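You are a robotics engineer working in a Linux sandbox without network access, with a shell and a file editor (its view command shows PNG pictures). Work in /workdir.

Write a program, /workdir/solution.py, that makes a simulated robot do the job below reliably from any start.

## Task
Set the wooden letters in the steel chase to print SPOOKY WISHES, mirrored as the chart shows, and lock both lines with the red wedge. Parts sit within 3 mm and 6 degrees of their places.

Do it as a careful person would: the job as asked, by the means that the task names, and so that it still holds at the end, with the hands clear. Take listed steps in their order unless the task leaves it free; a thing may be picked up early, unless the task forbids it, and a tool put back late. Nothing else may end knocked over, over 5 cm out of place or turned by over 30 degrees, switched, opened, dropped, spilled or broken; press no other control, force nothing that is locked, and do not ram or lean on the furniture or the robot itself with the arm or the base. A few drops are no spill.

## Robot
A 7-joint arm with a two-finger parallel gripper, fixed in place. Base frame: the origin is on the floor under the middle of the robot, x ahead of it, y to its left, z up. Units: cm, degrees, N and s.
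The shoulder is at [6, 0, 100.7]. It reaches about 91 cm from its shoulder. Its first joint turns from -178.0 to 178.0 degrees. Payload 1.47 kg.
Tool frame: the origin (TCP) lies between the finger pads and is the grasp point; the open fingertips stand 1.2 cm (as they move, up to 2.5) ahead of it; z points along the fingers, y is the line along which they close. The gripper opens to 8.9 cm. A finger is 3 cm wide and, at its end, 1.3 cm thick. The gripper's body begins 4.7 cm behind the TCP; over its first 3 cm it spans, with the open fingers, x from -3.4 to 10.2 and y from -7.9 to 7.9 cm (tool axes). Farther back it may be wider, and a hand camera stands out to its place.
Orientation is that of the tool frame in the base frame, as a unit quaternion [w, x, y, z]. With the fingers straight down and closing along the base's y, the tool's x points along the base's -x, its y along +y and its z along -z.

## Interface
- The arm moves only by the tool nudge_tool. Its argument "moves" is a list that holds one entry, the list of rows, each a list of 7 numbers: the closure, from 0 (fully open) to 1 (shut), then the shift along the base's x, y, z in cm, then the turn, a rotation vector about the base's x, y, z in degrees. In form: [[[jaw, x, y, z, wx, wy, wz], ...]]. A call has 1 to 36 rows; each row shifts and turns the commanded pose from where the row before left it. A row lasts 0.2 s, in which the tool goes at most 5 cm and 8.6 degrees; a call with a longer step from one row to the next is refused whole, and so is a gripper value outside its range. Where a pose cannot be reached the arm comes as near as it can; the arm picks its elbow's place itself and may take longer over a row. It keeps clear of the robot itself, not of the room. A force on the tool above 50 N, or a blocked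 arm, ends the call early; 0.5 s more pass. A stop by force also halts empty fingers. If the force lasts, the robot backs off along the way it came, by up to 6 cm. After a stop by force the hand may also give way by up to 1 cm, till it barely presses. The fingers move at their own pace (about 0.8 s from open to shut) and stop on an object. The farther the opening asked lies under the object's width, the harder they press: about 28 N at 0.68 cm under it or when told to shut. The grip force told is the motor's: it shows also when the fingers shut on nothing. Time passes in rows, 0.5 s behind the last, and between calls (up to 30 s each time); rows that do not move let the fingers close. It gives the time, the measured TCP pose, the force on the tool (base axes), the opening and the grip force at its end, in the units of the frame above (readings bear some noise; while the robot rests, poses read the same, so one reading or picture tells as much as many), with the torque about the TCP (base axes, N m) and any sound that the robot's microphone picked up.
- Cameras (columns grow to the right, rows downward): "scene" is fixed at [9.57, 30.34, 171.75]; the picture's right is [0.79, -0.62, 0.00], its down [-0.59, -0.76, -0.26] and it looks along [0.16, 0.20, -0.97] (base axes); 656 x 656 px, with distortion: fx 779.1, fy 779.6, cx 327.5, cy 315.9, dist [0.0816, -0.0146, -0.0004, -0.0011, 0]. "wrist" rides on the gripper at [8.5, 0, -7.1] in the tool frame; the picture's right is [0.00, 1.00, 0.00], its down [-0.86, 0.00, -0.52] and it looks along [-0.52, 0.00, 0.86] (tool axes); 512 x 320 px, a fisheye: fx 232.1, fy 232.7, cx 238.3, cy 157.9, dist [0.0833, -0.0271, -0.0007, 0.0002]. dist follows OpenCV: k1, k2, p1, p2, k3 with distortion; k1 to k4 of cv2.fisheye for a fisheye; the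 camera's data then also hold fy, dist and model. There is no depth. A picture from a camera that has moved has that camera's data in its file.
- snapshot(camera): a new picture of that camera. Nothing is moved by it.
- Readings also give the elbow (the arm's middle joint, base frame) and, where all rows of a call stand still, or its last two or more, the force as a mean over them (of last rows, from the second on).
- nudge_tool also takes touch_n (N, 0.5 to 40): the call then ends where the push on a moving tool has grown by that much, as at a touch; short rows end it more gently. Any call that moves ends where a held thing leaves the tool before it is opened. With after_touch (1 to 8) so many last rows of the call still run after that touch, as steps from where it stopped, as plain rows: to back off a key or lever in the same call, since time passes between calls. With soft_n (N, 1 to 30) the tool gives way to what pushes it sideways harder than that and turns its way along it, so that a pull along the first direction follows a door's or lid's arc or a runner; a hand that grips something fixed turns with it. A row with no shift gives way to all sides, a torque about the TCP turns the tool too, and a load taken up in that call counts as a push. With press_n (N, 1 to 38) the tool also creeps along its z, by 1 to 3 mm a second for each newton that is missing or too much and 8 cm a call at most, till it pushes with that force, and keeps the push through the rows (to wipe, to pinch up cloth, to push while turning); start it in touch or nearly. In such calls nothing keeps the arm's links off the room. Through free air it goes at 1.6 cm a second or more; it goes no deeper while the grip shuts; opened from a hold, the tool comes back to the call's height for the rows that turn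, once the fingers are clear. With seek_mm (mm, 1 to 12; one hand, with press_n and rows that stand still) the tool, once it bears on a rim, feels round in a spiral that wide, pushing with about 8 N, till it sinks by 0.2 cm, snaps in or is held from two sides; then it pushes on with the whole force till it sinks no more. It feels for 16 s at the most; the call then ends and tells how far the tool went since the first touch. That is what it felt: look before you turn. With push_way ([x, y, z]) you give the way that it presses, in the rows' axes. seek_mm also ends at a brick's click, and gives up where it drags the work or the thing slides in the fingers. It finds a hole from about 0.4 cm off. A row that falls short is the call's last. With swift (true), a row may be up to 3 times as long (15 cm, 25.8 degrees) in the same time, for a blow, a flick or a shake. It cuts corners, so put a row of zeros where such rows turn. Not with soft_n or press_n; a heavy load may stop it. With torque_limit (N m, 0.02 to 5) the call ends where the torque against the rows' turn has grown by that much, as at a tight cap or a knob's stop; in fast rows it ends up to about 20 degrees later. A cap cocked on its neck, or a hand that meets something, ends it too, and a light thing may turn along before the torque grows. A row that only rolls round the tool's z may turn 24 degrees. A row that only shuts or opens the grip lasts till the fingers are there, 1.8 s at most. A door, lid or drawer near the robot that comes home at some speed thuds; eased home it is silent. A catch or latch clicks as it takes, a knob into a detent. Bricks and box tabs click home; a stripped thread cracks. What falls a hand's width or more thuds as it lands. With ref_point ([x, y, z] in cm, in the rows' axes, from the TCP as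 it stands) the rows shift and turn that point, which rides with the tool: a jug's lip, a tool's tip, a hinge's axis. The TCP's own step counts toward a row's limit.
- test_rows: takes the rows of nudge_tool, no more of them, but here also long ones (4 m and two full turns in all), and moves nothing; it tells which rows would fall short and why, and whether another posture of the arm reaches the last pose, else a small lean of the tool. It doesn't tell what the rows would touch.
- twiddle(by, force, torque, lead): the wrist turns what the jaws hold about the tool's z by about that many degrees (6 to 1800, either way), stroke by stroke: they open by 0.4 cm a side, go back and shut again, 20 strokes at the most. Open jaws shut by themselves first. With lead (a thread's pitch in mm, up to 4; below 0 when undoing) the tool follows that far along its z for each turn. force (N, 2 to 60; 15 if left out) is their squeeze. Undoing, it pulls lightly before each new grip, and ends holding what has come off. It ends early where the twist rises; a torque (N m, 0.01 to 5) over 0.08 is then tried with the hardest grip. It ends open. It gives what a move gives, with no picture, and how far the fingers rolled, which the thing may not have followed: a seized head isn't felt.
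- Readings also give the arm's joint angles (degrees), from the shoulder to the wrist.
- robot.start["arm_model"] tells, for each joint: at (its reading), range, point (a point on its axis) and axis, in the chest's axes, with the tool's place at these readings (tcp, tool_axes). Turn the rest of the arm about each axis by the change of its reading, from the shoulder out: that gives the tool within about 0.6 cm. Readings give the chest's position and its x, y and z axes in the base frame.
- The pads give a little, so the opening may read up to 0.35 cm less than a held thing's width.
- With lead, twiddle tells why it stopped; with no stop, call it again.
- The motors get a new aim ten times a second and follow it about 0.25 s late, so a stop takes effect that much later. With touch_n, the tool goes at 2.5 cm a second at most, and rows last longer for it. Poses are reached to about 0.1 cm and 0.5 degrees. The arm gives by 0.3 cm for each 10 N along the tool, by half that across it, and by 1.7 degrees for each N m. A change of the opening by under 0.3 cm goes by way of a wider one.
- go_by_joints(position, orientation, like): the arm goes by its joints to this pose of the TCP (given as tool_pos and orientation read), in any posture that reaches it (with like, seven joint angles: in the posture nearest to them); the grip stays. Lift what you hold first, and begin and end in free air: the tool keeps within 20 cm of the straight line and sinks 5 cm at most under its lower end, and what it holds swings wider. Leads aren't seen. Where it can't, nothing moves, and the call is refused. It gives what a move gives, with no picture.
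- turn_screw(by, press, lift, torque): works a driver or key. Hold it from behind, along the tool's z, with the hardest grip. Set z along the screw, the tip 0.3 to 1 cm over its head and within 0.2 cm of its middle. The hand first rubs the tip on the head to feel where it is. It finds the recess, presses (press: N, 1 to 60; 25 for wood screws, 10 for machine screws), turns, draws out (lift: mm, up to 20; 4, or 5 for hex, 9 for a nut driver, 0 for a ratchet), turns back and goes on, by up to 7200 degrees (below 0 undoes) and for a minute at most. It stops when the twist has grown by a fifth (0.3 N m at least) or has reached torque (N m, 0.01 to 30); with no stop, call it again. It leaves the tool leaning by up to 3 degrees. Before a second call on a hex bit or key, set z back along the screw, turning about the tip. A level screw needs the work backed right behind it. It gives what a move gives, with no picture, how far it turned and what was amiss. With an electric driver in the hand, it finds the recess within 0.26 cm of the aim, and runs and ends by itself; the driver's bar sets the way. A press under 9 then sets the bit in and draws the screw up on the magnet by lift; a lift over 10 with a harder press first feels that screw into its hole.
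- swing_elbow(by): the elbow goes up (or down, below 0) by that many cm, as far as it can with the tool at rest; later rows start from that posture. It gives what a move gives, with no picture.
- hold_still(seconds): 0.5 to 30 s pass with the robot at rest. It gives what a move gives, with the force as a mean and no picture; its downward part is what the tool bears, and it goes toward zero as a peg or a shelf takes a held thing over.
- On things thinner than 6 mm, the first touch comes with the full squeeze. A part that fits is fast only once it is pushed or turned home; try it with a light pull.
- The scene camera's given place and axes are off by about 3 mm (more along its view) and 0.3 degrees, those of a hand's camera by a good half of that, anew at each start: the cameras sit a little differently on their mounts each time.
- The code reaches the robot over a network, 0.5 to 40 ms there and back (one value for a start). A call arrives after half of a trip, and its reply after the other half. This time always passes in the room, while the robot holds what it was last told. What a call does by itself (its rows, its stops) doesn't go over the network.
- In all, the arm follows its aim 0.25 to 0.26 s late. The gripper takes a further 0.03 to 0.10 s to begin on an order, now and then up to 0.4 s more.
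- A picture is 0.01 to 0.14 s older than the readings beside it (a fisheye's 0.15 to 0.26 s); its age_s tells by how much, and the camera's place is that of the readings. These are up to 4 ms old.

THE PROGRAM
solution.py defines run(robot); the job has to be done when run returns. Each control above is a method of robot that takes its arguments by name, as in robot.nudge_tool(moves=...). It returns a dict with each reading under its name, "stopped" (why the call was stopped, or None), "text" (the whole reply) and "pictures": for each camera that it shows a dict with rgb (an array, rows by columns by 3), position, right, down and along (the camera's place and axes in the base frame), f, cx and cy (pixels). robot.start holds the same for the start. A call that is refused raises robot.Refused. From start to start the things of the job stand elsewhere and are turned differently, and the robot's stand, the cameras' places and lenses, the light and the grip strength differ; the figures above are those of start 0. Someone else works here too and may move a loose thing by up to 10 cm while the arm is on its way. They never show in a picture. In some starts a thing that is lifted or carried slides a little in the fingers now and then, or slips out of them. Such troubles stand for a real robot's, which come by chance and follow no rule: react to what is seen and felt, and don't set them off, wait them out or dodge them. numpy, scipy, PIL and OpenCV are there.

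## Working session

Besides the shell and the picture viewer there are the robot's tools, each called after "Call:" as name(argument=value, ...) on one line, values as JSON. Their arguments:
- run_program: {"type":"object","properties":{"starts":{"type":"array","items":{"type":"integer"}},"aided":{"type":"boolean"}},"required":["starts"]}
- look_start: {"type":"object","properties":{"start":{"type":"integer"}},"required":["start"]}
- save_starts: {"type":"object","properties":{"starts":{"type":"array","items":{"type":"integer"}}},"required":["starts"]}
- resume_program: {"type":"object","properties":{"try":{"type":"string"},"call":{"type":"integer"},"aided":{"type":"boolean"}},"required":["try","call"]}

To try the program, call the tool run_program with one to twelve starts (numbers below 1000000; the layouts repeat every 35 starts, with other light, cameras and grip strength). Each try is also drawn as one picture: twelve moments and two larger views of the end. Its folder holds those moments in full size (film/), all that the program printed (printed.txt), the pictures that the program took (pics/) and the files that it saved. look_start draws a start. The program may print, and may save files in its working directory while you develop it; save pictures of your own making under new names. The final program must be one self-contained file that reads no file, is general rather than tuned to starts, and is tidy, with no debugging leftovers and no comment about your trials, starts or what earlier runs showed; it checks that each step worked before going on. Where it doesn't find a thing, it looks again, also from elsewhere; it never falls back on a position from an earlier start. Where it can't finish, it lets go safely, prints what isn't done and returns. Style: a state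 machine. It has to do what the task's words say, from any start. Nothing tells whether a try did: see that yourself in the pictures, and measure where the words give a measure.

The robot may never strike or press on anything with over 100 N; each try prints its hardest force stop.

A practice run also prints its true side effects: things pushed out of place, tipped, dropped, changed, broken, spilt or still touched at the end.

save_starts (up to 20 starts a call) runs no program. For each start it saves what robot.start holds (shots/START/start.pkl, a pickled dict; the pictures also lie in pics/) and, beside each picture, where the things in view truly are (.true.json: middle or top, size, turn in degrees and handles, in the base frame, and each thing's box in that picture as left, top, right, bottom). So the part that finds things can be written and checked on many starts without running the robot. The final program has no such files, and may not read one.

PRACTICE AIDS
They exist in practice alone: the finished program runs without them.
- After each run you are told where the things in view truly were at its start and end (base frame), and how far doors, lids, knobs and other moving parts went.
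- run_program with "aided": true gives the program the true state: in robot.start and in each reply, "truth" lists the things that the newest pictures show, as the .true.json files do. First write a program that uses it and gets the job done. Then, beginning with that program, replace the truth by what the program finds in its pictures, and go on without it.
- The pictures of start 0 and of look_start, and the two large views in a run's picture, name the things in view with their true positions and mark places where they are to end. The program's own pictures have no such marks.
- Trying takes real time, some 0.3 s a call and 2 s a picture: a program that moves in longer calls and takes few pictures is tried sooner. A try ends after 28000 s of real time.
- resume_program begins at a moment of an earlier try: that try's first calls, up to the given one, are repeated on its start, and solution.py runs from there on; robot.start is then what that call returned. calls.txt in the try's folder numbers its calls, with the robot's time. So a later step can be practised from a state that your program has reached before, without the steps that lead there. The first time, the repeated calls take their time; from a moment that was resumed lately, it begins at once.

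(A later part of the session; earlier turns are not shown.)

View /workdir/m.png

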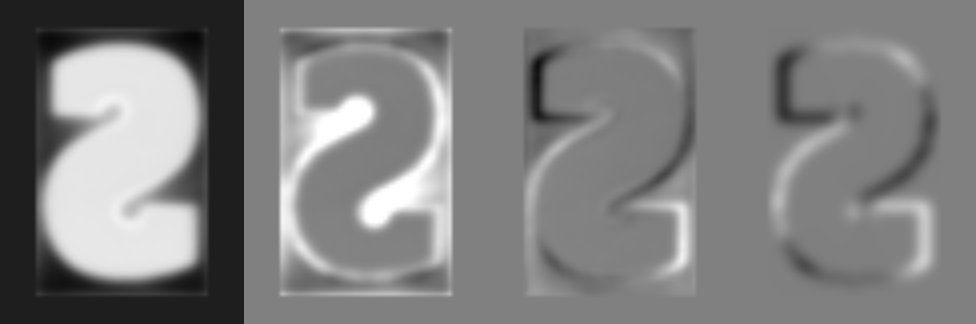

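```bash
cd /workdir && ls && wc -l src/*.py && cat build.sh && cat exp/dev.py && cat exp/drops.py
```

```text
__pycache__
a.txt
b.txt
blk0.pkl
build.sh
cam.py
ed.py
exp
f1.py
f2.py
f3.py
f4.py
f5.py
f6.py
final.py
fitgeo.py
fix010.pkl
g2.py
g3.py
gly0.pkl
gridfit.py
held.py
lay.py
lg.sh
lib0.py
m.png
mkglyph.py
mkstate.py
mont.py
mount010.pkl
pics
ref0.pkl
runs
s_samples.pkl
shots
show.sh
solution.py
src
src_015
src_019
start0
t.py
t1.py
t10.py
t11.py
t12.py
t13.py
t14.py
t2.py
t3.py
t4.py
t5.py
t6.py
t7.py
t8.py
t9.py
tp.pkl
tv.py
v
vv.py
world010.pkl
  189 src/a_geom.py
  170 src/b_things.py
  211 src/c_view.py
   66 src/d_find.py
   89 src/d_letters.py
  140 src/d_loose.py
  151 src/e_arm.py
  142 src/f_bench.py
  278 src/f_plan.py
  412 src/g_job.py
 1848 total
#!/bin/bash
cd /workdir
cat src/a_geom.py src/b_things.py src/c_view.py src/d_find.py src/d_letters.py src/d_loose.py src/e_arm.py src/f_bench.py src/f_plan.py src/g_job.py > final.py
if [ "$1" = final ]; then cp final.py solution.py; else cat final.py exp/dev.py "$@" > solution.py; fi
python -m py_compile solution.py && wc -l final.py


# ================================================================ development wrapper
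import pickle, time, traceback
np.set_printoptions(suppress=True, precision=2, linewidth=200)
_log = open('log.txt', 'w'); _J = None; _n = [0]; _t = [0.0]
def LOG(*a): print(*a, file=_log, flush=True)
def _uv(T):
    C = _J.bench.chase
    if C is None: return '%s yaw %.1f' % (T[:3, 3], yaw_of(T))
    return '%s yaw %.1f tilt %.0f' % (carry(inv(C), T[:3, 3]), wrap(yaw_of(T) - yaw_of(C)), tilt_of(T))
class Spy:
    def __init__(s, r): s.r = r; s.start = r.start; s.Refused = r.Refused; s.calls = 0; s.truth = None
    def __getattr__(s, name):
        def f(**k):
            out = getattr(s.r, name)(**k); s.calls += 1
            if name == 'snapshot': s.pic = out['pictures'][k['camera']]; s.truth = out.get('truth')
            elif name == 'test_rows':
                if 'would fall short' in out: LOG('    #%d test' % s.calls, str(out['would fall short'])[:140])
            else:
                _t[0] = out['time']; w, *v = out['orientation']; T = pose(out['tool_pos'], Rotation.from_quat([*v, w]).as_matrix())
                C = _J.bench.chase; R = np.eye(3) if C is None else C[:3, :3]
                LOG('    #%d %.0fs' % (s.calls, out['time']), name if name != 'nudge_tool' else 'n%d' % len(k['moves'][0]), k.get('touch_n', ''), _uv(T), 'F', (np.array(out['ft_force']) @ R).round(0), 'op', out['opening'],
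                    'J', np.round(out['joint angles']).astype(int)[[2, 4, 5, 6]], (out['stopped'] or '')[:70], 'SHORT' * ('out of reach' in out['text']), *[v for k2, v in out.items() if 'sound' in k2])
            return out
        return f
def _wrap_state(name):
    f = getattr(Job, name)
    def g(self):
        p = self.plan; t0 = time.process_time()
        LOG('%s %s' % (name.upper(), p.part.name if p else ''))
        r = f(self); p = self.plan
        if name in ('choose', 'approach', 'put_aside') and p: LOG('  plan', p.part.name, _uv(p.part.pose), '| G', p.grasp.tool[:3, 3], 'yaw %.1f tilt %.1f' % (yaw_of(p.grasp.tool), 180 - tilt_of(p.grasp.tool)), 'op %.1f' % p.opening, '| goal', _uv(p.goal), p.final, 'cpu %.1f' % (time.process_time() - t0))
        if name in ('survey', 'search'): LOG('  loose', *['%s%s%.0f/%.2f' % (q.name, self.bench.local(q.middle)[:2].round(0), tilt_of(q.pose), q.trust) for q in self.bench.loose], 'missing', self.bench.missing())
        if name == 'locate' and self.bench.chase is not None: LOG('  chase', self.bench.chase[:3, 3], yaw_of(self.bench.chase), 'chart', _uv(self.bench.chart))
        if name == 'check': LOG('  slack %.2f' % max(map(self.bench.slack, (0, 1)), key=abs))
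        return r
    g.__name__ = name; setattr(Job, name, g)
for _s in 'locate survey search choose approach grasp bring put_aside insert slide set_down release check unwind close_gap recover drop_off retire'.split():
    _wrap_state(_s)
_look = Arm.look
def _look2(self, empty=True):
    assert _n[0] < 260, 'too many views'
    v = _look(self, empty); _n[0] += 1; b = _J.bench; P = lambda q: (q.name, q.pose, q.trust)
    pickle.dump(dict(pic=self.robot.pic, camera=v.camera, tool=v.tool, opening=self.opening, truth=self.robot.truth, chase=b.chase, chart=b.chart, holder=b.holder,
                     loose=[P(q) for q in b.loose], lines=[[P(q) for q in l] for l in b.lines], plan=_J.plan and (P(_J.plan.part), _J.plan.grasp.tool, _J.plan.goal, _J.plan.line)), open('v%03d.pkl' % _n[0], 'wb'))
    LOG('    #%d view %d' % (self.robot.calls, _n[0]), np.median(self.mount_errors, 0) if _n[0] in (1, 12) and self.mount_errors else '')
    return v
Arm.look = _look2
def _spy(name, show):
    f = globals()[name]
    def g(*a, **k):
        r = f(*a, **k); LOG('     ', name, show(a, r)); return r
    globals()[name] = g
def _true(name, T):
    t = _J.robot.truth or []; t = t.get('things', t) if isinstance(t, dict) else t; c = carry(T, Z * (2 if name == WEDGE else 1.15))
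    t = [x for x in t if ('wedge' if name == WEDGE else 'letter ' + name.lower()) in x['name']]
    if not t: return ''
    x = min(t, key=lambda x: np.linalg.norm(x['centre'] - c)); return 'err %.1f t%.0f/%s' % (np.linalg.norm(x['centre'] - c), tilt_of(T), x['tilt'])
_spy('find_loose', lambda a, r: '%s %.2f %s | %s spot %s' % (a[1], r[0], _true(a[1], r[1]), _uv(r[1]), a[2].tolist()))
_spy('read_block', lambda a, r: '%.2f %s %s flip %.3f' % (r[0], r[1], _uv(r[2]), r[0] - match_letter(a[0], r[1], r[2] @ spin(Z * 180), 0)[1]))
_print = print
def print(*a, **k):
    _print(*a, **k)
    if 'file' not in k: LOG('PRINT', *a)
def run(robot):
    global _J
    global MOST_TROUBLES, MOST_STEPS
    MOST_TROUBLES, MOST_STEPS = 14, 330
    _J = Job(Spy(robot))
    try: _J.run()
    except Exception: print(traceback.format_exc()[-900:])
    print('time %.0f calls %d views %d' % (_t[0], _J.robot.calls, _n[0]))

# ---- practice only: let go of the part on purpose part-way along a carry
_rng = np.random.default_rng(); _drops = [0]; _bring = Job.bring; _dropped = set()
def _bring2(self):
    p = self.plan
    if p.final and _drops[0] < DROPS and id(p.part) not in _dropped and _rng.random() < CHANCE and not p.part.handled:
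        goal = raised(p.goal @ p.grasp.tool, HOVER); stops = self.planner.route(goal, p.part, p.grasp)
        poses = [T for A, B in zip((self.arm.aim, *stops), stops) if max(apart(A, B)) > 0.01 for T in leg(A, B, 4.0) + [B]]
        k = int(len(poses) * _rng.uniform(0.1, 1.0) ** 0.6); _drops[0] += 1
        if not self.arm.follow(poses[:max(k - 2, 0)]): raise Trouble("real stop")
        rest = poses[max(k - 2, 0):k + 2]
        rows = self.arm.rows(rest)
        for r in rows[1:]: r[0] = 1 - (p.grasp.width + 0.7) / WIDEST
        self.arm.jaw = rows[-1][0]; self.arm.note(self.robot.nudge_tool(moves=[rows])); self.arm.take_over()
        LOG('PRINT DROP', _uv(self.arm.tool)[:22])
        raise Trouble('x')
    return _bring(self)
_bring2.__name__ = 'bring'; Job.bring = _bring2
DROPS, CHANCE = 4, 0.3
```

```bash
cd /workdir && cat src/g_job.py
```

```text
# ---------------------------------------------------------------- the job

# Places in the chase's frame to look at: the usual ones, then those for a part that is still missing.
STATIONS = ((17, 10), (33, 12), (34, -1), (18, -1))
FAR_STATIONS = ((0, 0), (-15, 0), (10, 17), (26, 18), (41, 16), (42, 2), (26, 4), (-24, 8))
MOST_STEPS, MOST_TROUBLES = 700, 30


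class Job:
    """The state machine: each state does one step, checks it and returns the next state."""

    def __init__(self, robot):
        self.robot, self.arm, self.bench = robot, Arm(robot), Bench()
        self.planner = Planner(self.arm, self.bench)
        self.views, self.leads, self.plan, self.line = [], [], None, 0
        self.holding, self.unwound, self.done = False, False, False
        self.tries, self.searches, self.pushes = 0, 0, 0

    def run(self):
        state, troubles = self.locate, 0
        for _ in range(MOST_STEPS):
            try:
                state = state()
            except (Trouble, self.robot.Refused) as trouble:
                print(f"{state.__name__}: {trouble}")
                troubles += 1
                state = self.recover if troubles < MOST_TROUBLES else None
            if state is None:
                break
        self.retire()

    # ------------------------------------------------------------ shared steps

    def travel(self, goal):
        load = (self.plan.part, self.plan.grasp) if self.holding else ()
        self.arm.move(*self.planner.route(goal, *load))

    def look(self):
        view = self.arm.look()
        self.bench.absorb(view)
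        self.views = self.views[-11:] + [view]
        return view

    def look_at(self, point, distance, unlike=()):
        """A new view of a point, or None if the hand can't get one."""
        viewpoint = self.planner.viewpoint(point, distance, unlike)
        if viewpoint is None:
            return None
        self.travel(viewpoint)
        return self.look()

    def rise(self):
        self.arm.move(raised(self.arm.aim, APPROACH), step=0.8)

    def forget(self, part, lead):
        """Gives up what is known of a loose part; the next search begins at the lead."""
        self.bench.loose = [other for other in self.bench.loose if other is not part]
        self.bench.disturbed, self.views, self.searches = True, [], 0
        self.leads.append(lead)

    def holds_square(self):
        """Whether the fingers stand as far apart as the planned grasp is wide."""
        return abs(self.arm.opening - self.plan.grasp.width) < 0.4

    def assert_held(self):
        if not self.arm.holds() or self.plan.final and not self.holds_square():
            raise Trouble(f"{self.plan.part.name} has slipped")

    def identify(self, colour, spot):
        """Looks at an unknown thing from several sides and notes it if it is one of the missing parts."""
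        views = []
        for _ in range(4):
            view = self.look_at(spot, 21, [spot + Z * 21] + [view.eye for view in views])
            views += [view] if view else []
            spots = [other for other in self.bench.strays(views, colour) if np.linalg.norm(other - spot) < 4]
            names = {name for name in self.bench.missing() if colour_of(name) == colour}
            if not spots or not names:
                return
            spot = np.mean(spots, 0)
        likeness, T, name = max(((*find_loose(views, name, spot, self.bench.scene()), name) for name in names),
                                key=lambda result: result[0])
        part = Part(name, T)
        if likeness > 0.35 and (self.bench.disturbed or part.on_mat or name == WEDGE):
            self.bench.loose.append(part)

    # ------------------------------------------------------------ finding things

    def locate(self):
        """Finds the chase and the chart from high above."""
        picture = self.robot.snapshot(camera="scene")["pictures"]["scene"]
        mat = find_mat([View(picture, camera_of(picture))])
        bearings = [bearing_of((self.arm.tool if mat is None else mat)[:3, 3] - ARM_ROOT), 75, 40, 5, -30, -65]
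        for count, bearing in enumerate(bearings):
            (self.arm.move if count else self.arm.elbow_up)(outlook(bearing, 28))
            views = [self.arm.look()]
            mat = find_mat(views)
            chase = None if mat is None else find_chase(views, mat)
            for x, y in () if chase is None else ((-1, -5), (-9, -8), (7, -8)):
                self.arm.move(chase @ down([x, y, 25], 270, 25))
                views.append(self.arm.look())
                chart = find_chart(views[-1:], chase)
                if chart is not None and (closer := find_chase(views[-1:], chase)) is not None:
                    self.bench.chase, self.bench.chart = closer, chart
                    return self.survey
        print("the chase and its chart were not found")
        return None

    def survey(self):
        """Reads the letters on the mat and finds the wedge's holder."""
        for x, y in STATIONS:
            self.look_at(carry(self.bench.chase, [x, y, 1]), 27)
        self.bench.holder = find_holder(self.views, self.bench.chase, placed(self.bench.chart, CHART))
        return self.search

    def search(self):
        """Looks for missing parts: where one was lost, at unknown things, then all over the bench."""
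        for point in self.leads:
            self.look_at(point, 24)
        self.leads, examined = [], []
        for station in (None, *FAR_STATIONS, *STATIONS):
            if station and self.bench.missing():
                self.look_at(carry(self.bench.chase, [*station, 1]), 25)
            for colour in ("red", "wood"):
                for spot in self.bench.strays(self.views, colour):
                    sought = any(colour_of(name) == colour for name in self.bench.missing())
                    if sought and all(np.linalg.norm(spot - other) > 2.5 for other in examined):
                        examined.append(spot)
                        self.identify(colour, spot)
        self.searches = self.searches + 1 if self.bench.missing() else 0
        return self.choose

    # ------------------------------------------------------------ fetching a part

    def plan_for(self, part):
        """Straight into the chase if that can be done; else upright, or to a better place, on the mat."""
        wanted = self.bench.wanted()
        return (part.name in wanted and self.planner.into_chase(part, wanted[part.name], choosy=not part.handled)
                or tilt_of(part.pose) > 45 and self.planner.onto_mat(part, righting=True)
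                or self.planner.onto_mat(part) or self.planner.onto_mat(part, by_corners=True))

    def choose(self):
        """Picks the next part and the way to move it."""
        wanted = self.bench.wanted()
        if not wanted:
            self.done = True
            return None
        if self.arm.bent_back and not self.unwound:
            return self.unwind
        if self.bench.missing() and self.searches < 2:
            return self.search
        on_chase = [part for part in self.bench.loose if np.all(abs(self.bench.local(part.middle)[:2]) < (8.3, 5.1))]
        if not on_chase and max(map(self.bench.slack, (0, 1))) > 0.22 and self.pushes < 3:
            return self.close_gap
        parts = on_chase or [part for part in self.bench.loose if part.name in wanted]
        parts.sort(key=lambda part: (part.name != WEDGE, wanted.get(part.name) or 0,
                                     np.linalg.norm(part.middle - self.arm.aim[:3, 3])))
        neighbours = [other for part in parts for other in self.bench.loose
                      if other is not part and np.linalg.norm(other.middle - part.middle) < 6]
        for part in parts + neighbours:
            self.plan = self.plan_for(part)
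            if self.plan:
                self.tries = 0
                return self.approach
        print(f"no way was found to fetch {' or '.join(wanted)}")
        return None

    def unwind(self):
        """Takes the wrist back to its usual posture, high over the bench."""
        self.unwound = True
        high = outlook(bearing_of(self.arm.aim[:3, 3] - ARM_ROOT), 0)
        self.travel(down(high[:3, 3], yaw_of(self.arm.aim)))
        self.arm.elbow_up(high)
        self.planner.verdicts.clear()
        return self.choose

    def confirm(self, view, part):
        """Whether a close view shows the part where it is thought to be; corrects its pose and name."""
        others = self.bench.scene(part)
        if part.name != WEDGE and part.upright:
            score, name, T = read_block(view, part.pose)
            legible = score > (0.74 if name == part.name else 0.82)
            if legible:
                part.name, part.pose = name, T
            return legible
        part.pose = fit([view], part.pose, SHAPES[part.name], (0.3, 0.3, 0, 0, 0, 3), others, part.name)[0]
        return fills(view, part.name, part.pose, others) > 0.6

    def approach(self):
        """Goes over the part and makes sure, from close by, what it is and where."""
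        part, name = self.plan.part, self.plan.part.name
        self.arm.grip(self.plan.opening)
        self.travel(raised(self.plan.pick, APPROACH))
        view = self.look()
        if part not in self.bench.loose or not self.confirm(view, part):
            raise Trouble(f"{name} is not where it was seen")
        self.plan = part.name == name and self.plan_for(part)
        if not self.plan:
            return self.choose
        self.tries += 1
        return self.grasp if self.plan.starts_at(self.arm.aim) or self.tries > 3 else self.approach

    def grasp(self):
        plan = self.plan
        if abs(self.arm.opening - plan.opening) > 0.25:
            self.arm.grip(plan.opening)
        self.travel(raised(plan.pick, APPROACH))
        if self.arm.feel(plan.pick, 5, 0.35) > 0.3:
            raise Trouble(f"the fingers met something on the way down to {plan.part.name}")
        self.arm.grip(plan.grasp.width - 0.8)
        if not self.holds_square():
            self.arm.grip(plan.opening)
            raise Trouble(f"the fingers did not close on {plan.part.name}")
        self.holding, self.tries = True, 0
        self.arm.move(raised(self.arm.aim, APPROACH), step=1.0, rest=0)
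        return self.bring

    def bring(self):
        self.travel(raised(self.plan.place, HOVER))
        self.assert_held()
        return self.insert if self.plan.final else self.set_down

    def put_aside(self):
        """Takes a part that doesn't go in to the mat, for a new grasp."""
        plan = self.planner.onto_mat(self.plan.part, held=self.plan.grasp)
        if plan is None:
            raise Trouble(f"no place was found to put {self.plan.part.name} down")
        self.plan = plan
        return self.bring

    # ------------------------------------------------------------ setting it

    def refit_chase(self, view):
        """Moves the chase, with what is set in it, to where this view shows it."""
        bench = self.bench
        T, share = fit([view], bench.chase, CHASE, (0.25, 0.25, 0, 0, 0, 0.3),
                       [item for item in bench.scene() if item[1] not in CHASE])
        if share > 0.4:
            for part in bench.set_parts():
                part.pose = T @ inv(bench.chase) @ part.pose
            bench.chase = T

    def slid_down(self, view):
        """How much lower than planned this view shows the part hanging in the fingers."""
        part = self.plan.part
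        sight = Sight([view], part.name, part.middle, self.bench.scene(part), margin=1.5)
        return max(np.arange(0, 1.7, 0.1), key=lambda slid: sight.compare(raised(part.pose, -slid))[0])

    def insert(self):
        """Aims anew at the part's place and lowers it into the chase by feel."""
        plan, part, arm = self.plan, self.plan.part, self.arm
        view = arm.look(empty=False)
        part.pose = view.tool @ inv(plan.grasp.tool)
        self.refit_chase(view)
        plan.goal = self.planner.entry(part.name, plan.line, plan.grasp)[0]
        seat = plan.place
        arm.move(raised(seat, HOVER), step=0.6, rest=0)
        short = arm.feel(raised(seat, 0.1), 3)
        if short > 0.55 and (slid := self.slid_down(view)) > 0.6:
            seat, short = raised(seat, slid), short - slid
        if (0.8 if part.name == WEDGE else 0.55) < short < RIM:
            arm.seek()
            short = arm.tool[2, 3] - seat[2, 3] - 0.1
        if short < 0.8 and part.name == WEDGE:
            short = arm.feel(raised(arm.aim, seat[2, 3] - arm.aim[2, 3] - 0.9), 20, 0.1) - 0.7
        self.assert_held()
        if short < 0.55:
            return self.release if part.name == WEDGE else self.slide
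        arm.move(raised(arm.aim, seat[2, 3] + HOVER - arm.aim[2, 3]), step=0.6)
        self.tries += 1
        return self.insert if self.tries < 2 else self.put_aside

    def slide(self):
        """Slides a letter up to the one before it; with a finger between the two, away from it."""
        plan, arm, bench = self.plan, self.arm, self.bench
        front = bench.local((arm.tool @ inv(plan.grasp.tool))[:3, 3])[0] + WIDTHS[plan.part.name] / 2
        way = bench.line_end(plan.line) + bench.slack(plan.line) - front + 0.5
        if plan.grasp.crosswise and bench.lines[plan.line]:
            way = -0.4
        arm.feel(pose(bench.chase[:3, 0] * way) @ arm.aim, 4, 0.12)
        return self.release

    def let_go(self):
        """Opens the fingers a little and gives where the part was left."""
        arm = self.arm
        left = arm.tool @ inv(self.plan.grasp.tool)
        arm.grip(max(self.plan.grasp.width, arm.opening) + RELEASE)
        self.holding, self.unwound, self.pushes, self.views = False, False, 0, []
        self.plan.part.trust, self.plan.part.handled = 0.0, True
        return left

    def set_down(self):
        """Lowers a part onto the mat; unless it then stands upright as planned, it is looked at anew."""
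        plan, part = self.plan, self.plan.part
        self.planner.used.append(plan.goal)
        self.arm.move(raised(plan.place, HOVER), step=0.6, rest=0)
        as_planned = self.arm.feel(raised(plan.place, -0.1), 4) < 0.8 and self.holds_square()
        shift = (self.let_go() - plan.goal)[:3, 3] * [1, 1, 0]
        part.pose = laid_flat(part.name, pose(shift) @ plan.goal, Obstacles([]))
        if not (as_planned and part.upright):
            self.forget(part, part.middle)
        self.rise()
        return self.choose

    def release(self):
        plan, along = self.plan, self.bench.chase[:3, 0]
        shift = (self.let_go() - plan.goal)[:3, 3] @ along
        plan.part.pose = pose(along * shift) @ plan.goal
        self.bench.set(plan.part, plan.line)
        self.line = plan.line
        self.rise()
        return self.check

    def seated(self, view, part):
        """Whether this view shows a set part standing square in its place; notes where a letter is in its line."""
        bench = self.bench
        if part.name == WEDGE:
            T, share = fit([view], part.pose, SHAPES[WEDGE], (0.2, 0.2, 0.2, 0, 0, 2), bench.scene(part))
            distance, angle = apart(T, bench.chase @ WEDGE_PLACE)
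            return share > 0.5 and distance < 0.4 and angle < 5
        T, score = match_letter(view, part.name, part.pose, -0.05)
        place = bench.chase @ pose([bench.local(T[:3, 3])[0], LINES[part in bench.lines[1]][0], BED])
        seen = score > 0.75 and np.all(np.array(apart(T, place)) < (0.25, 8))
        if seen:
            part.pose = place
        return seen

    def check(self):
        """Makes sure that the part and its neighbour stand in their places; towards the end, that all do."""
        bench = self.bench
        complete = set(bench.wanted()) <= {WEDGE}
        unseen, eyes = bench.set_parts() if complete else bench.lines[self.line][-2:], []
        for count in range(4):
            if unseen:
                point = np.mean([part.middle for part in unseen], 0)
                view = self.look_at(point, 21, eyes[1:]) if count else self.arm.look()
                if view:
                    self.refit_chase(view)
                    unseen = [part for part in unseen if not self.seated(view, part)]
                    eyes.append(view.eye)
        for part in unseen:
            bench.unset(part)
            self.leads.append(part.middle)
        if unseen:
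            raise Trouble(f"not seen in place: {' '.join(part.name for part in unseen)}")
        return self.choose

    def close_gap(self):
        """Pushes a line together with the shut fingers."""
        line = max((0, 1), key=self.bench.slack)
        part, slack, along = self.bench.lines[line][-1], self.bench.slack(line), self.bench.chase[:3, 0]
        self.pushes, self.line = self.pushes + 1, line
        self.arm.grip(0)
        behind = self.planner.push(part)
        if behind is None:
            return self.choose
        self.travel(raised(behind, HOVER))
        if self.arm.feel(behind, 4, 0.35) < 0.3:
            short = self.arm.feel(pose(along * (slack + 1.0)) @ behind, 5, 0.15)
            part.pose = pose(along * np.clip(slack + 0.6 - short, 0, slack)) @ part.pose
            self.arm.move(behind, step=0.5, rest=0)
        self.rise()
        self.arm.grip(5.0)
        return self.check

    # ------------------------------------------------------------ trouble and the end

    def recover(self):
        """After trouble: goes on with a part that is still held, or lifts the hand and looks for the part anew."""
        bench, arm, plan = self.bench, self.arm, self.plan
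        if bench.chase is None:
            return self.locate
        bench.disturbed = True
        self.planner.verdicts.clear()
        if self.holding and arm.holds():
            self.tries += 1
            arm.move(raised(arm.aim, 2), step=0.8)
            if self.tries > 3:
                return self.drop_off
            return self.bring if self.tries < 2 and plan.final and self.holds_square() else self.put_aside
        if plan and plan.part in bench.loose:
            self.forget(plan.part, np.r_[arm.tool[:2, 3], BENCH_HEIGHT + 1] if self.holding else plan.part.middle)
            self.planner.failed += [] if self.holding else [plan.pick]
        self.holding, self.plan, self.views, self.searches = False, None, [], 0
        if arm.aim[2, 3] < BENCH_HEIGHT + 10:
            self.rise()
        return self.choose

    def drop_off(self):
        """Lowers what is held straight down till it rests on something, and lets it go."""
        self.arm.feel(raised(self.arm.aim, BENCH_HEIGHT - self.arm.aim[2, 3]), 4, 0.3)
        self.forget(self.plan.part, carry(self.let_go(), Z))
        self.rise()
        return self.choose

    def retire(self):
        """Puts down what is held, takes the hand clear and says what is left undone."""
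        arm = self.arm
        try:
            if self.holding:
                self.drop_off()
            arm.move(raised(arm.aim, max(0.0, BENCH_HEIGHT + 18 - arm.aim[2, 3])), step=2.0)
        except (Trouble, self.robot.Refused) as trouble:
            print(f"retire: {trouble}")
        if self.done:
            print("SPOOKY WISHES is set and locked.")
        else:
            lines = " / ".join("".join(part.name for part in parts) or "-" for parts in self.bench.lines)
            print(f"Not finished. Set so far: {lines}; the wedge is {'in' if self.bench.wedge else 'not in'}.")


def run(robot):
    Job(robot).run()
```

```bash
cd /workdir && cat src/a_geom.py src/b_things.py
```

```text
import functools
import heapq
import itertools
from collections import Counter
from dataclasses import dataclass

import cv2
import numpy as np
from scipy import ndimage, optimize
from scipy.spatial import ConvexHull
from scipy.spatial.transform import Rotation

# ---------------------------------------------------------------- geometry

X, Y, Z = np.eye(3)


def pose(p=(0, 0, 0), rotation=None):
    T = np.eye(4)
    T[:3, 3] = p
    if rotation is not None:
        T[:3, :3] = rotation
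    return T


def spin(vector):
    """The turn by a rotation vector in degrees, as a pose."""
    return pose(rotation=Rotation.from_rotvec(np.radians(vector)).as_matrix())


def level(p, yaw):
    return pose(p) @ spin(Z * yaw)


def raised(T, by):
    return pose(Z * by) @ T


def inv(T):
    return pose(-T[:3, :3].T @ T[:3, 3], T[:3, :3].T)


def carry(T, points):
    return np.asarray(points, float) @ T[:3, :3].T + T[:3, 3]


def turn_of(T):
    return Rotation.from_matrix(T[:3, :3]).as_rotvec(degrees=True)


def yaw_of(T):
    """The heading of a pose whose y axis is about level."""
    return np.degrees(np.arctan2(-T[0, 1], T[1, 1]))


def wrap(angle, period=360.0):
    return (angle + period / 2) % period - period / 2


def tilt_of(T):
    return np.degrees(np.arccos(np.clip(T[2, 2], -1, 1)))


def apart(A, B):
    """The distance and the angle between two poses."""
    return np.linalg.norm(A[:3, 3] - B[:3, 3]), np.linalg.norm(turn_of(inv(A) @ B))


def unit(v):
    return v / (np.linalg.norm(v, axis=-1, keepdims=True) + 1e-12)


def nearest_axis(direction):
    index = abs(direction).argmax()
    return np.eye(3)[index] * np.sign(direction[index])


def grid(xs, ys, z, step):
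    """Level points that fill a rectangle, as rows by columns by 3."""
    axes = [(lo + hi) / 2 + step * (np.arange(n) - (n - 1) / 2)
            for lo, hi in (xs, ys) for n in [int((hi - lo) / step) + 1]]
    x, y = np.meshgrid(*axes)
    return np.stack([x, y, np.full_like(x, z)], -1)


def patch(xs, ys, z, step):
    return grid(xs, ys, z, step).reshape(-1, 3)


def read(image, pixels):
    """An image's values at these pixels; 0 outside it."""
    return ndimage.map_coordinates(image, [pixels[..., 1], pixels[..., 0]], output=np.float32, order=1)


class Solid:
    """A convex body of one material."""

    def __init__(self, corners, material):
        hull = ConvexHull(corners)
        self.corners = hull.points[hull.vertices]
        self.planes = np.unique(hull.equations.round(6), axis=0)
        self.material = material

    def material_at(self, points):
        return self.material

    def entry(self, origin, rays):
        """How far each ray runs before it enters the body (inf: it misses)."""
        speed = rays @ self.planes[:, :3].T
        gap = self.planes[:, :3] @ origin + self.planes[:, 3]
        t = -gap / np.where(abs(speed) < 1e-9, 1e-9, speed)
        inward = speed <= -1e-9
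        near = np.where(inward, t, -np.inf).max(-1)
        far = np.where(inward, np.inf, t).min(-1)
        return np.where((near < far) & (far > 0), near, np.inf)

    def surface(self, step):
        """Points about a step apart all over the body."""
        points = []
        for triangle in self.corners[ConvexHull(self.corners).simplices]:
            count = int(np.linalg.norm(triangle - np.roll(triangle, 1, 0), axis=1).max() / step * 1.5) + 1
            points += [np.array([i, j, count - i - j]) @ triangle / count
                       for i in range(count + 1) for j in range(count + 1 - i)]
        cells = np.unique(np.floor(np.array(points) / step), axis=0, return_index=True)[1]
        return np.r_[self.corners, np.array(points)[cells]]

    def outline(self, eye, step):
        """Points on the silhouette seen from eye, and the outward direction at each."""
        middle = self.corners.mean(0)
        sight = unit(self.corners - eye)
        ahead = unit(sight.mean(0))
        side = unit(np.cross(ahead, np.eye(3)[abs(ahead).argmin()]))
        flat = sight @ np.c_[side, np.cross(ahead, side)] / np.maximum(sight @ ahead, 0.02)[:, None]
        ring = self.corners[cv2.convexHull(flat.astype(np.float32), returnPoints=False).ravel()]
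        points, outward = [np.zeros((0, 3))], [np.zeros((0, 3))]
        for a, b in zip(ring, np.roll(ring, -1, 0)):
            count = int(np.linalg.norm(b - a) / step)
            if count:
                normal = unit(np.cross(b - a, a - eye))
                points.append(a + (b - a) * (np.arange(count)[:, None] + 0.5) / count)
                outward.append(np.tile(normal * np.sign(normal @ (a - middle)), (count, 1)))
        return np.concatenate(points), np.concatenate(outward)


def box(xs, ys, zs, material, bevel=0.0):
    corners = np.array(list(itertools.product(xs, ys, zs)), float)
    if bevel:
        inward = bevel * np.sign(corners.mean(0) - corners)
        corners = np.concatenate([corners + inward * (1 - axis) for axis in np.eye(3)])
    return Solid(corners, material)


def placed(T, solids):
    return [(T, solid) for solid in solids]


def cast(scene, eye, targets):
    """The material and distance of the first solid on the way from eye through each target."""
    rays = unit(targets - eye)
    depth = np.full(len(rays), np.inf)
    material = np.full(len(rays), "", dtype="U8")
    for T, solid in scene:
        own_eye, own_rays = carry(inv(T), eye), rays @ T[:3, :3]
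        t = solid.entry(own_eye, own_rays)
        first = t < depth
        material[first], depth[first] = solid.material_at(own_eye + own_rays[first] * t[first, None]), t[first]
    return material, depth


class Obstacles:
    """Placed solids on the bench, made ready for many questions of distance."""

    def __init__(self, scene):
        corners = [carry(T, solid.corners) for T, solid in scene]
        self.low = np.reshape([points.min(0) for points in corners], (-1, 3))
        self.high = np.reshape([points.max(0) for points in corners], (-1, 3))
        self.planes = [solid.planes @ inv(T) for T, solid in scene]

    def distance(self, points, enough=1.5):
        """How far the points stay from the solids, up to enough; below 0 inside one."""
        near = ((self.low < points.max(0) + enough) & (self.high > points.min(0) - enough)).all(1)
        gaps = [(points @ self.planes[k][:, :3].T + self.planes[k][:, 3]).max(1).min() for k in np.flatnonzero(near)]
        return min([enough, *gaps])

    def clearance(self, points, enough=1.5):
        """The same, with the bench as one more solid."""
        return min(self.distance(points, enough), points[:, 2].min() - BENCH_HEIGHT)


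# ---------------------------------------------------------------- the things on the bench

BENCH_HEIGHT = 75.0

# The chase's frame: x towards the closed end, y towards the upper line, z up from the mat.
BACK = 19.0  # behind this line the desk's own things stand
LINES = ((2.35, "SPOOKY"), (-2.35, "WISHES"))
HALF_LENGTH, HALF_WIDTH, WALL, BAR = 6.99, 3.8, 1.3, 0.9
BED, RIM = 0.5, 1.65
HOLDER_FLOOR = 0.4
WEDGE_PLACE = pose([-6.17, 0, BED])

# A block's frame: at the middle of its foot, x across the letter, y towards its head.
WIDTHS = dict(S=1.8, P=1.96, O=2.12, K=2.27, Y=2.03, W=3.1, I=1.33, H=2.37, E=1.89)
BODY, SHOULDER, TYPE_HIGH = 2.8, 2.15, 2.3
WEDGE = "wedge"
EITHER_WAY = ("O", "I", "H", WEDGE)  # the same after half a turn

# The raised, mirrored letters as seen from above, in hundredths of a cm.
OUTLINES = {
    "S": "-68,98 -51,110 -26,117 2,118 33,115 55,103 69,81 75,51 71,17 55,-7 33,-22 8,-36 -2,-47 "
         "0,-58 9,-61 18,-56 22,-44 73,-44 73,-101 52,-111 27,-116 -1,-118 -31,-113 -56,-98 "
         "-72,-74 -77,-44 -71,-11 -53,13 -28,29 -3,40 4,49 1,58 -9,60 -18,56 -22,46 -68,46",
    "P": "83,116 83,68 70,68 70,-66 84,-66 84,-116 -16,-116 -16,-66 2,-66 2,-23 -32,-22 -57,-13 "
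         "-76,6 -84,31 -84,62 -75,92 -56,110 -27,116 / 2,68 2,19 -7,20 -16,28 -18,45 -16,60 -8,67",
    "O": "25,116 58,107 81,82 90,35 90,-35 81,-82 58,-107 25,-116 -25,-116 -58,-107 -81,-82 "
         "-90,-35 -90,35 -81,82 -58,107 -25,116 / 8,63 16,48 16,-48 8,-63 -8,-63 -16,-48 -16,48 "
         "-8,63",
    "K": "-96,116 -6,116 -6,68 -14,68 21,29 21,68 8,68 8,116 98,116 98,67 85,67 85,-67 97,-67 "
         "97,-118 7,-118 7,-67 18,-67 18,-32 8,-32 -34,-118 -99,-118 -99,-67 -82,-65 -43,24 -84,68 "
         "-96,68",
    "Y": "-87,117 -18,117 -18,68 -22,68 -7,21 8,68 1,68 1,117 86,117 86,69 77,69 32,-37 32,-62 "
         "43,-62 43,-117 -43,-117 -43,-62 -31,-62 -31,-37 -74,69 -87,69",
    "W": "-141,117 -65,117 -65,66 -69,66 -61,-6 -41,117 28,117 48,-6 59,66 50,66 50,117 140,117 "
         "140,66 128,66 93,-117 23,-117 -2,11 -26,-117 -96,-117 -131,66 -141,66",
    "I": "52,116 52,67 38,67 38,-67 52,-67 52,-116 -52,-116 -52,-67 -38,-67 -38,67 -52,67 -52,116",
    "H": "17,20 17,66 5,66 5,116 104,116 104,68 92,68 92,-68 104,-68 104,-116 5,-116 5,-69 17,-69 "
         "17,-19 -17,-19 -17,-69 -5,-69 -5,-116 -104,-116 -104,-68 -92,-68 -92,68 -104,68 -104,116 "
         "-5,116 -5,66 -17,66 -17,20",
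    "E": "-79,116 79,116 79,68 67,68 67,-63 79,-63 79,-117 -79,-117 -79,-21 -26,-21 -26,-63 3,-63 "
         "3,-13 -18,-13 -18,21 3,21 3,69 -26,69 -26,27 -79,27",
}
GLYPHS = {letter: [np.array([pair.split(",") for pair in ring.split()], float) / 100
                   for ring in rings.split("/")] for letter, rings in OUTLINES.items()}
CANVAS = grid((-2.4, 2.4), (-2.4, 2.4), TYPE_HIGH, 0.04)


@functools.cache
def glyph_image(letter):
    """A letter's ink on CANVAS."""
    fine = np.zeros((4 * len(CANVAS),) * 2, np.uint8)
    rings = [np.int32(np.rint((ring - CANVAS[0, 0, :2]) * 100 + 1.5)) for ring in GLYPHS[letter]]
    return cv2.resize(np.float32(cv2.fillPoly(fine, rings, 1)), CANVAS.shape[:2], interpolation=cv2.INTER_AREA)


class Block(Solid):
    """A wooden block with its letter on top."""

    def __init__(self, letter):
        half = WIDTHS[letter] / 2
        super().__init__(box((-half, half), (-BODY / 2, BODY / 2), (0, SHOULDER), "wood", 0.05).corners, "wood")
        self.letter = letter

    def material_at(self, points):
        inked = read(glyph_image(self.letter), (points - CANVAS[0, 0]) / 0.04) > 0.5
        return np.where(inked & (points[:, 2] > SHOULDER - 0.02), "ink", "wood")


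def chase_shape():
    long, wide = HALF_LENGTH + WALL, HALF_WIDTH + WALL
    walls = [((-long, long), (side * HALF_WIDTH, side * wide)) for side in (-1, 1)]
    walls += [((side * HALF_LENGTH, side * long), (-wide, wide)) for side in (-1, 1)]
    walls.append(((-5.17, long), (-BAR, BAR)))
    bed = box((-long + 0.3, long - 0.3), (-wide + 0.3, wide - 0.3), (0, BED), "bed")
    return [bed] + [box(xs, ys, (0, RIM), "steel", 0.09) for xs, ys in walls]


def wedge_shape():
    """The wedge's frame: at the middle of its foot, x across it, y along it."""
    rings = ((0.31, 3.42, 0.0), (0.79, 3.7, 0.8), (0.79, 3.7, 2.2))
    body = [(i * x, j * y, z) for x, y, z in rings for i in (-1, 1) for j in (-1, 1)]
    return [Solid(body, "red"), box((-0.6, 0.6), (-1.8, 1.8), (2.2, 4.0), "red", 0.08)]


SHAPES = {WEDGE: wedge_shape(), **{letter: [Block(letter)] for letter in WIDTHS}}
CHASE = chase_shape()
HOLDER = [box(xs, ys, (0, 1.7), "wood") for side in (-1, 1)
          for xs, ys in (((side * 0.95, side * 1.95), (-4.95, 4.95)), ((-1.95, 1.95), (side * 3.95, side * 4.95)))]
HOLDER.append(box((-1.5, 1.5), (-4.5, 4.5), (0, HOLDER_FLOOR), "wood"))

ON_CHART = ("card", "slate")
CHART_FACE = pose([0, -3.65, 0]) @ spin(X * 69)
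CHART = [
    Solid([(x, y, z) for x in (-13, 13) for y, z in ((-3.65, 0), (2.6, 16.3), (3, 16.3), (4.5, 0))], "card"),
    Solid(carry(CHART_FACE, list(itertools.product((-10.68, 10.68), (1.4, 14.44), (0, 0.03)))), "slate"),
]


# ---------------------------------------------------------------- the hand (tool frame)

WIDEST, PAD, FINGER = 8.9, 1.5, 1.3
MOUNT = pose([8.48, 0, -7.05]) @ spin(Y * -31.1) @ spin(Z * 90)  # the hand camera's nominal place


def down(p, yaw, pitch=0.0):
    """A tool pose with the fingers down; a positive pitch raises the camera."""
    return level(p, yaw) @ spin(Y * 180) @ spin(Y * pitch)


def finger_tip(opening):
    """How far the tips stand ahead of the tool's origin: the fingers swing on links."""
    return np.sqrt(5.5 ** 2 - (opening / 2 - 0.92) ** 2) - 3.05


def mirrored(half_width, profile, material):
    """A left and a right body with this profile in y and z."""
    return [Solid([(x, side * y, z) for x in (-half_width, half_width) for y, z in profile], material)
            for side in (-1, 1)]


def pad_shape(opening):
    """The fingers' pads as the hand camera sees them."""
    inner, tip = opening / 2, finger_tip(opening) - 0.05
    profile = ((0, 0.06), (0.2, 0), (0.74, 0), (0, 3.7), (0.92, 3.7))
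    return mirrored(PAD - 0.05, [(inner + y, tip - back) for y, back in profile], "finger")


def plate_shape(opening):
    """The plates that the pads are screwed to."""
    inner, tip = opening / 2, finger_tip(opening)
    return mirrored(1.15, list(itertools.product((inner + 0.3, inner + 1.6), (tip - 4, tip - 1.25))), "link")


def link_shape(opening):
    """What carries the fingers, as far as the hand camera sees it."""
    inner, tip = opening / 2, finger_tip(opening)
    moving = ((inner - 0.3, tip - 3.3), (inner + 2.0, tip - 3.3), (inner + 3.7, tip - 5.6), (inner - 0.3, -5))
    outer = ((5.2, -9.0), (8.4, -7.4), (8.4, -6.0), (7.6, -4.4), (6.5, -4.4))
    return [box((-2.6, 2.6), (-5.3, 5.3), (-9, -4.4), "link")] + mirrored(1.8, moving, "link") + mirrored(1.0, outer, "link")


@functools.cache
def hand_shape(opening):
    return pad_shape(opening) + plate_shape(opening) + link_shape(opening)


@functools.cache
def wrist_points():
    """Points on the gripper's body, the camera with its bracket, and the wrist."""
    barrel = [(5 * np.cos(a), 5 * np.sin(a), z) for a in np.radians(range(0, 360, 30)) for z in (-12, -30)]
    solids = [box((-3.5, 3.5), (-5.3, 5.3), (-12, -6), "link"), box((-5.4, -3), (-3, 3), (-12.5, -7.5), "link"),
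              box((6.8, 10.2), (-1.5, 1.5), (-9.2, -5.3), "link"), box((3, 8), (-1, 1), (-12, -7.5), "link")]
    return np.concatenate([solid.surface(1.2) for solid in solids] + [Solid(barrel, "link").surface(2.0)])


@functools.cache
def hand_points(tenths):
    """Points on the fingers and on the rest of the hand, at an opening in tenths of a cm."""
    opening = tenths / 10
    inner, tip = opening / 2, finger_tip(opening)
    bulk = mirrored(PAD, list(itertools.product((inner, inner + FINGER), (tip - 3.3, tip))), "finger")
    fingers = np.concatenate([solid.surface(0.3) for solid in bulk + plate_shape(opening)])
    links = np.concatenate([solid.surface(1.0) for solid in link_shape(opening)])
    return fingers[fingers[:, 2] > tip - 3], np.r_[links, wrist_points()]


def hand_at(T, opening):
    return [carry(T, points) for points in hand_points(round(opening * 10))]
```

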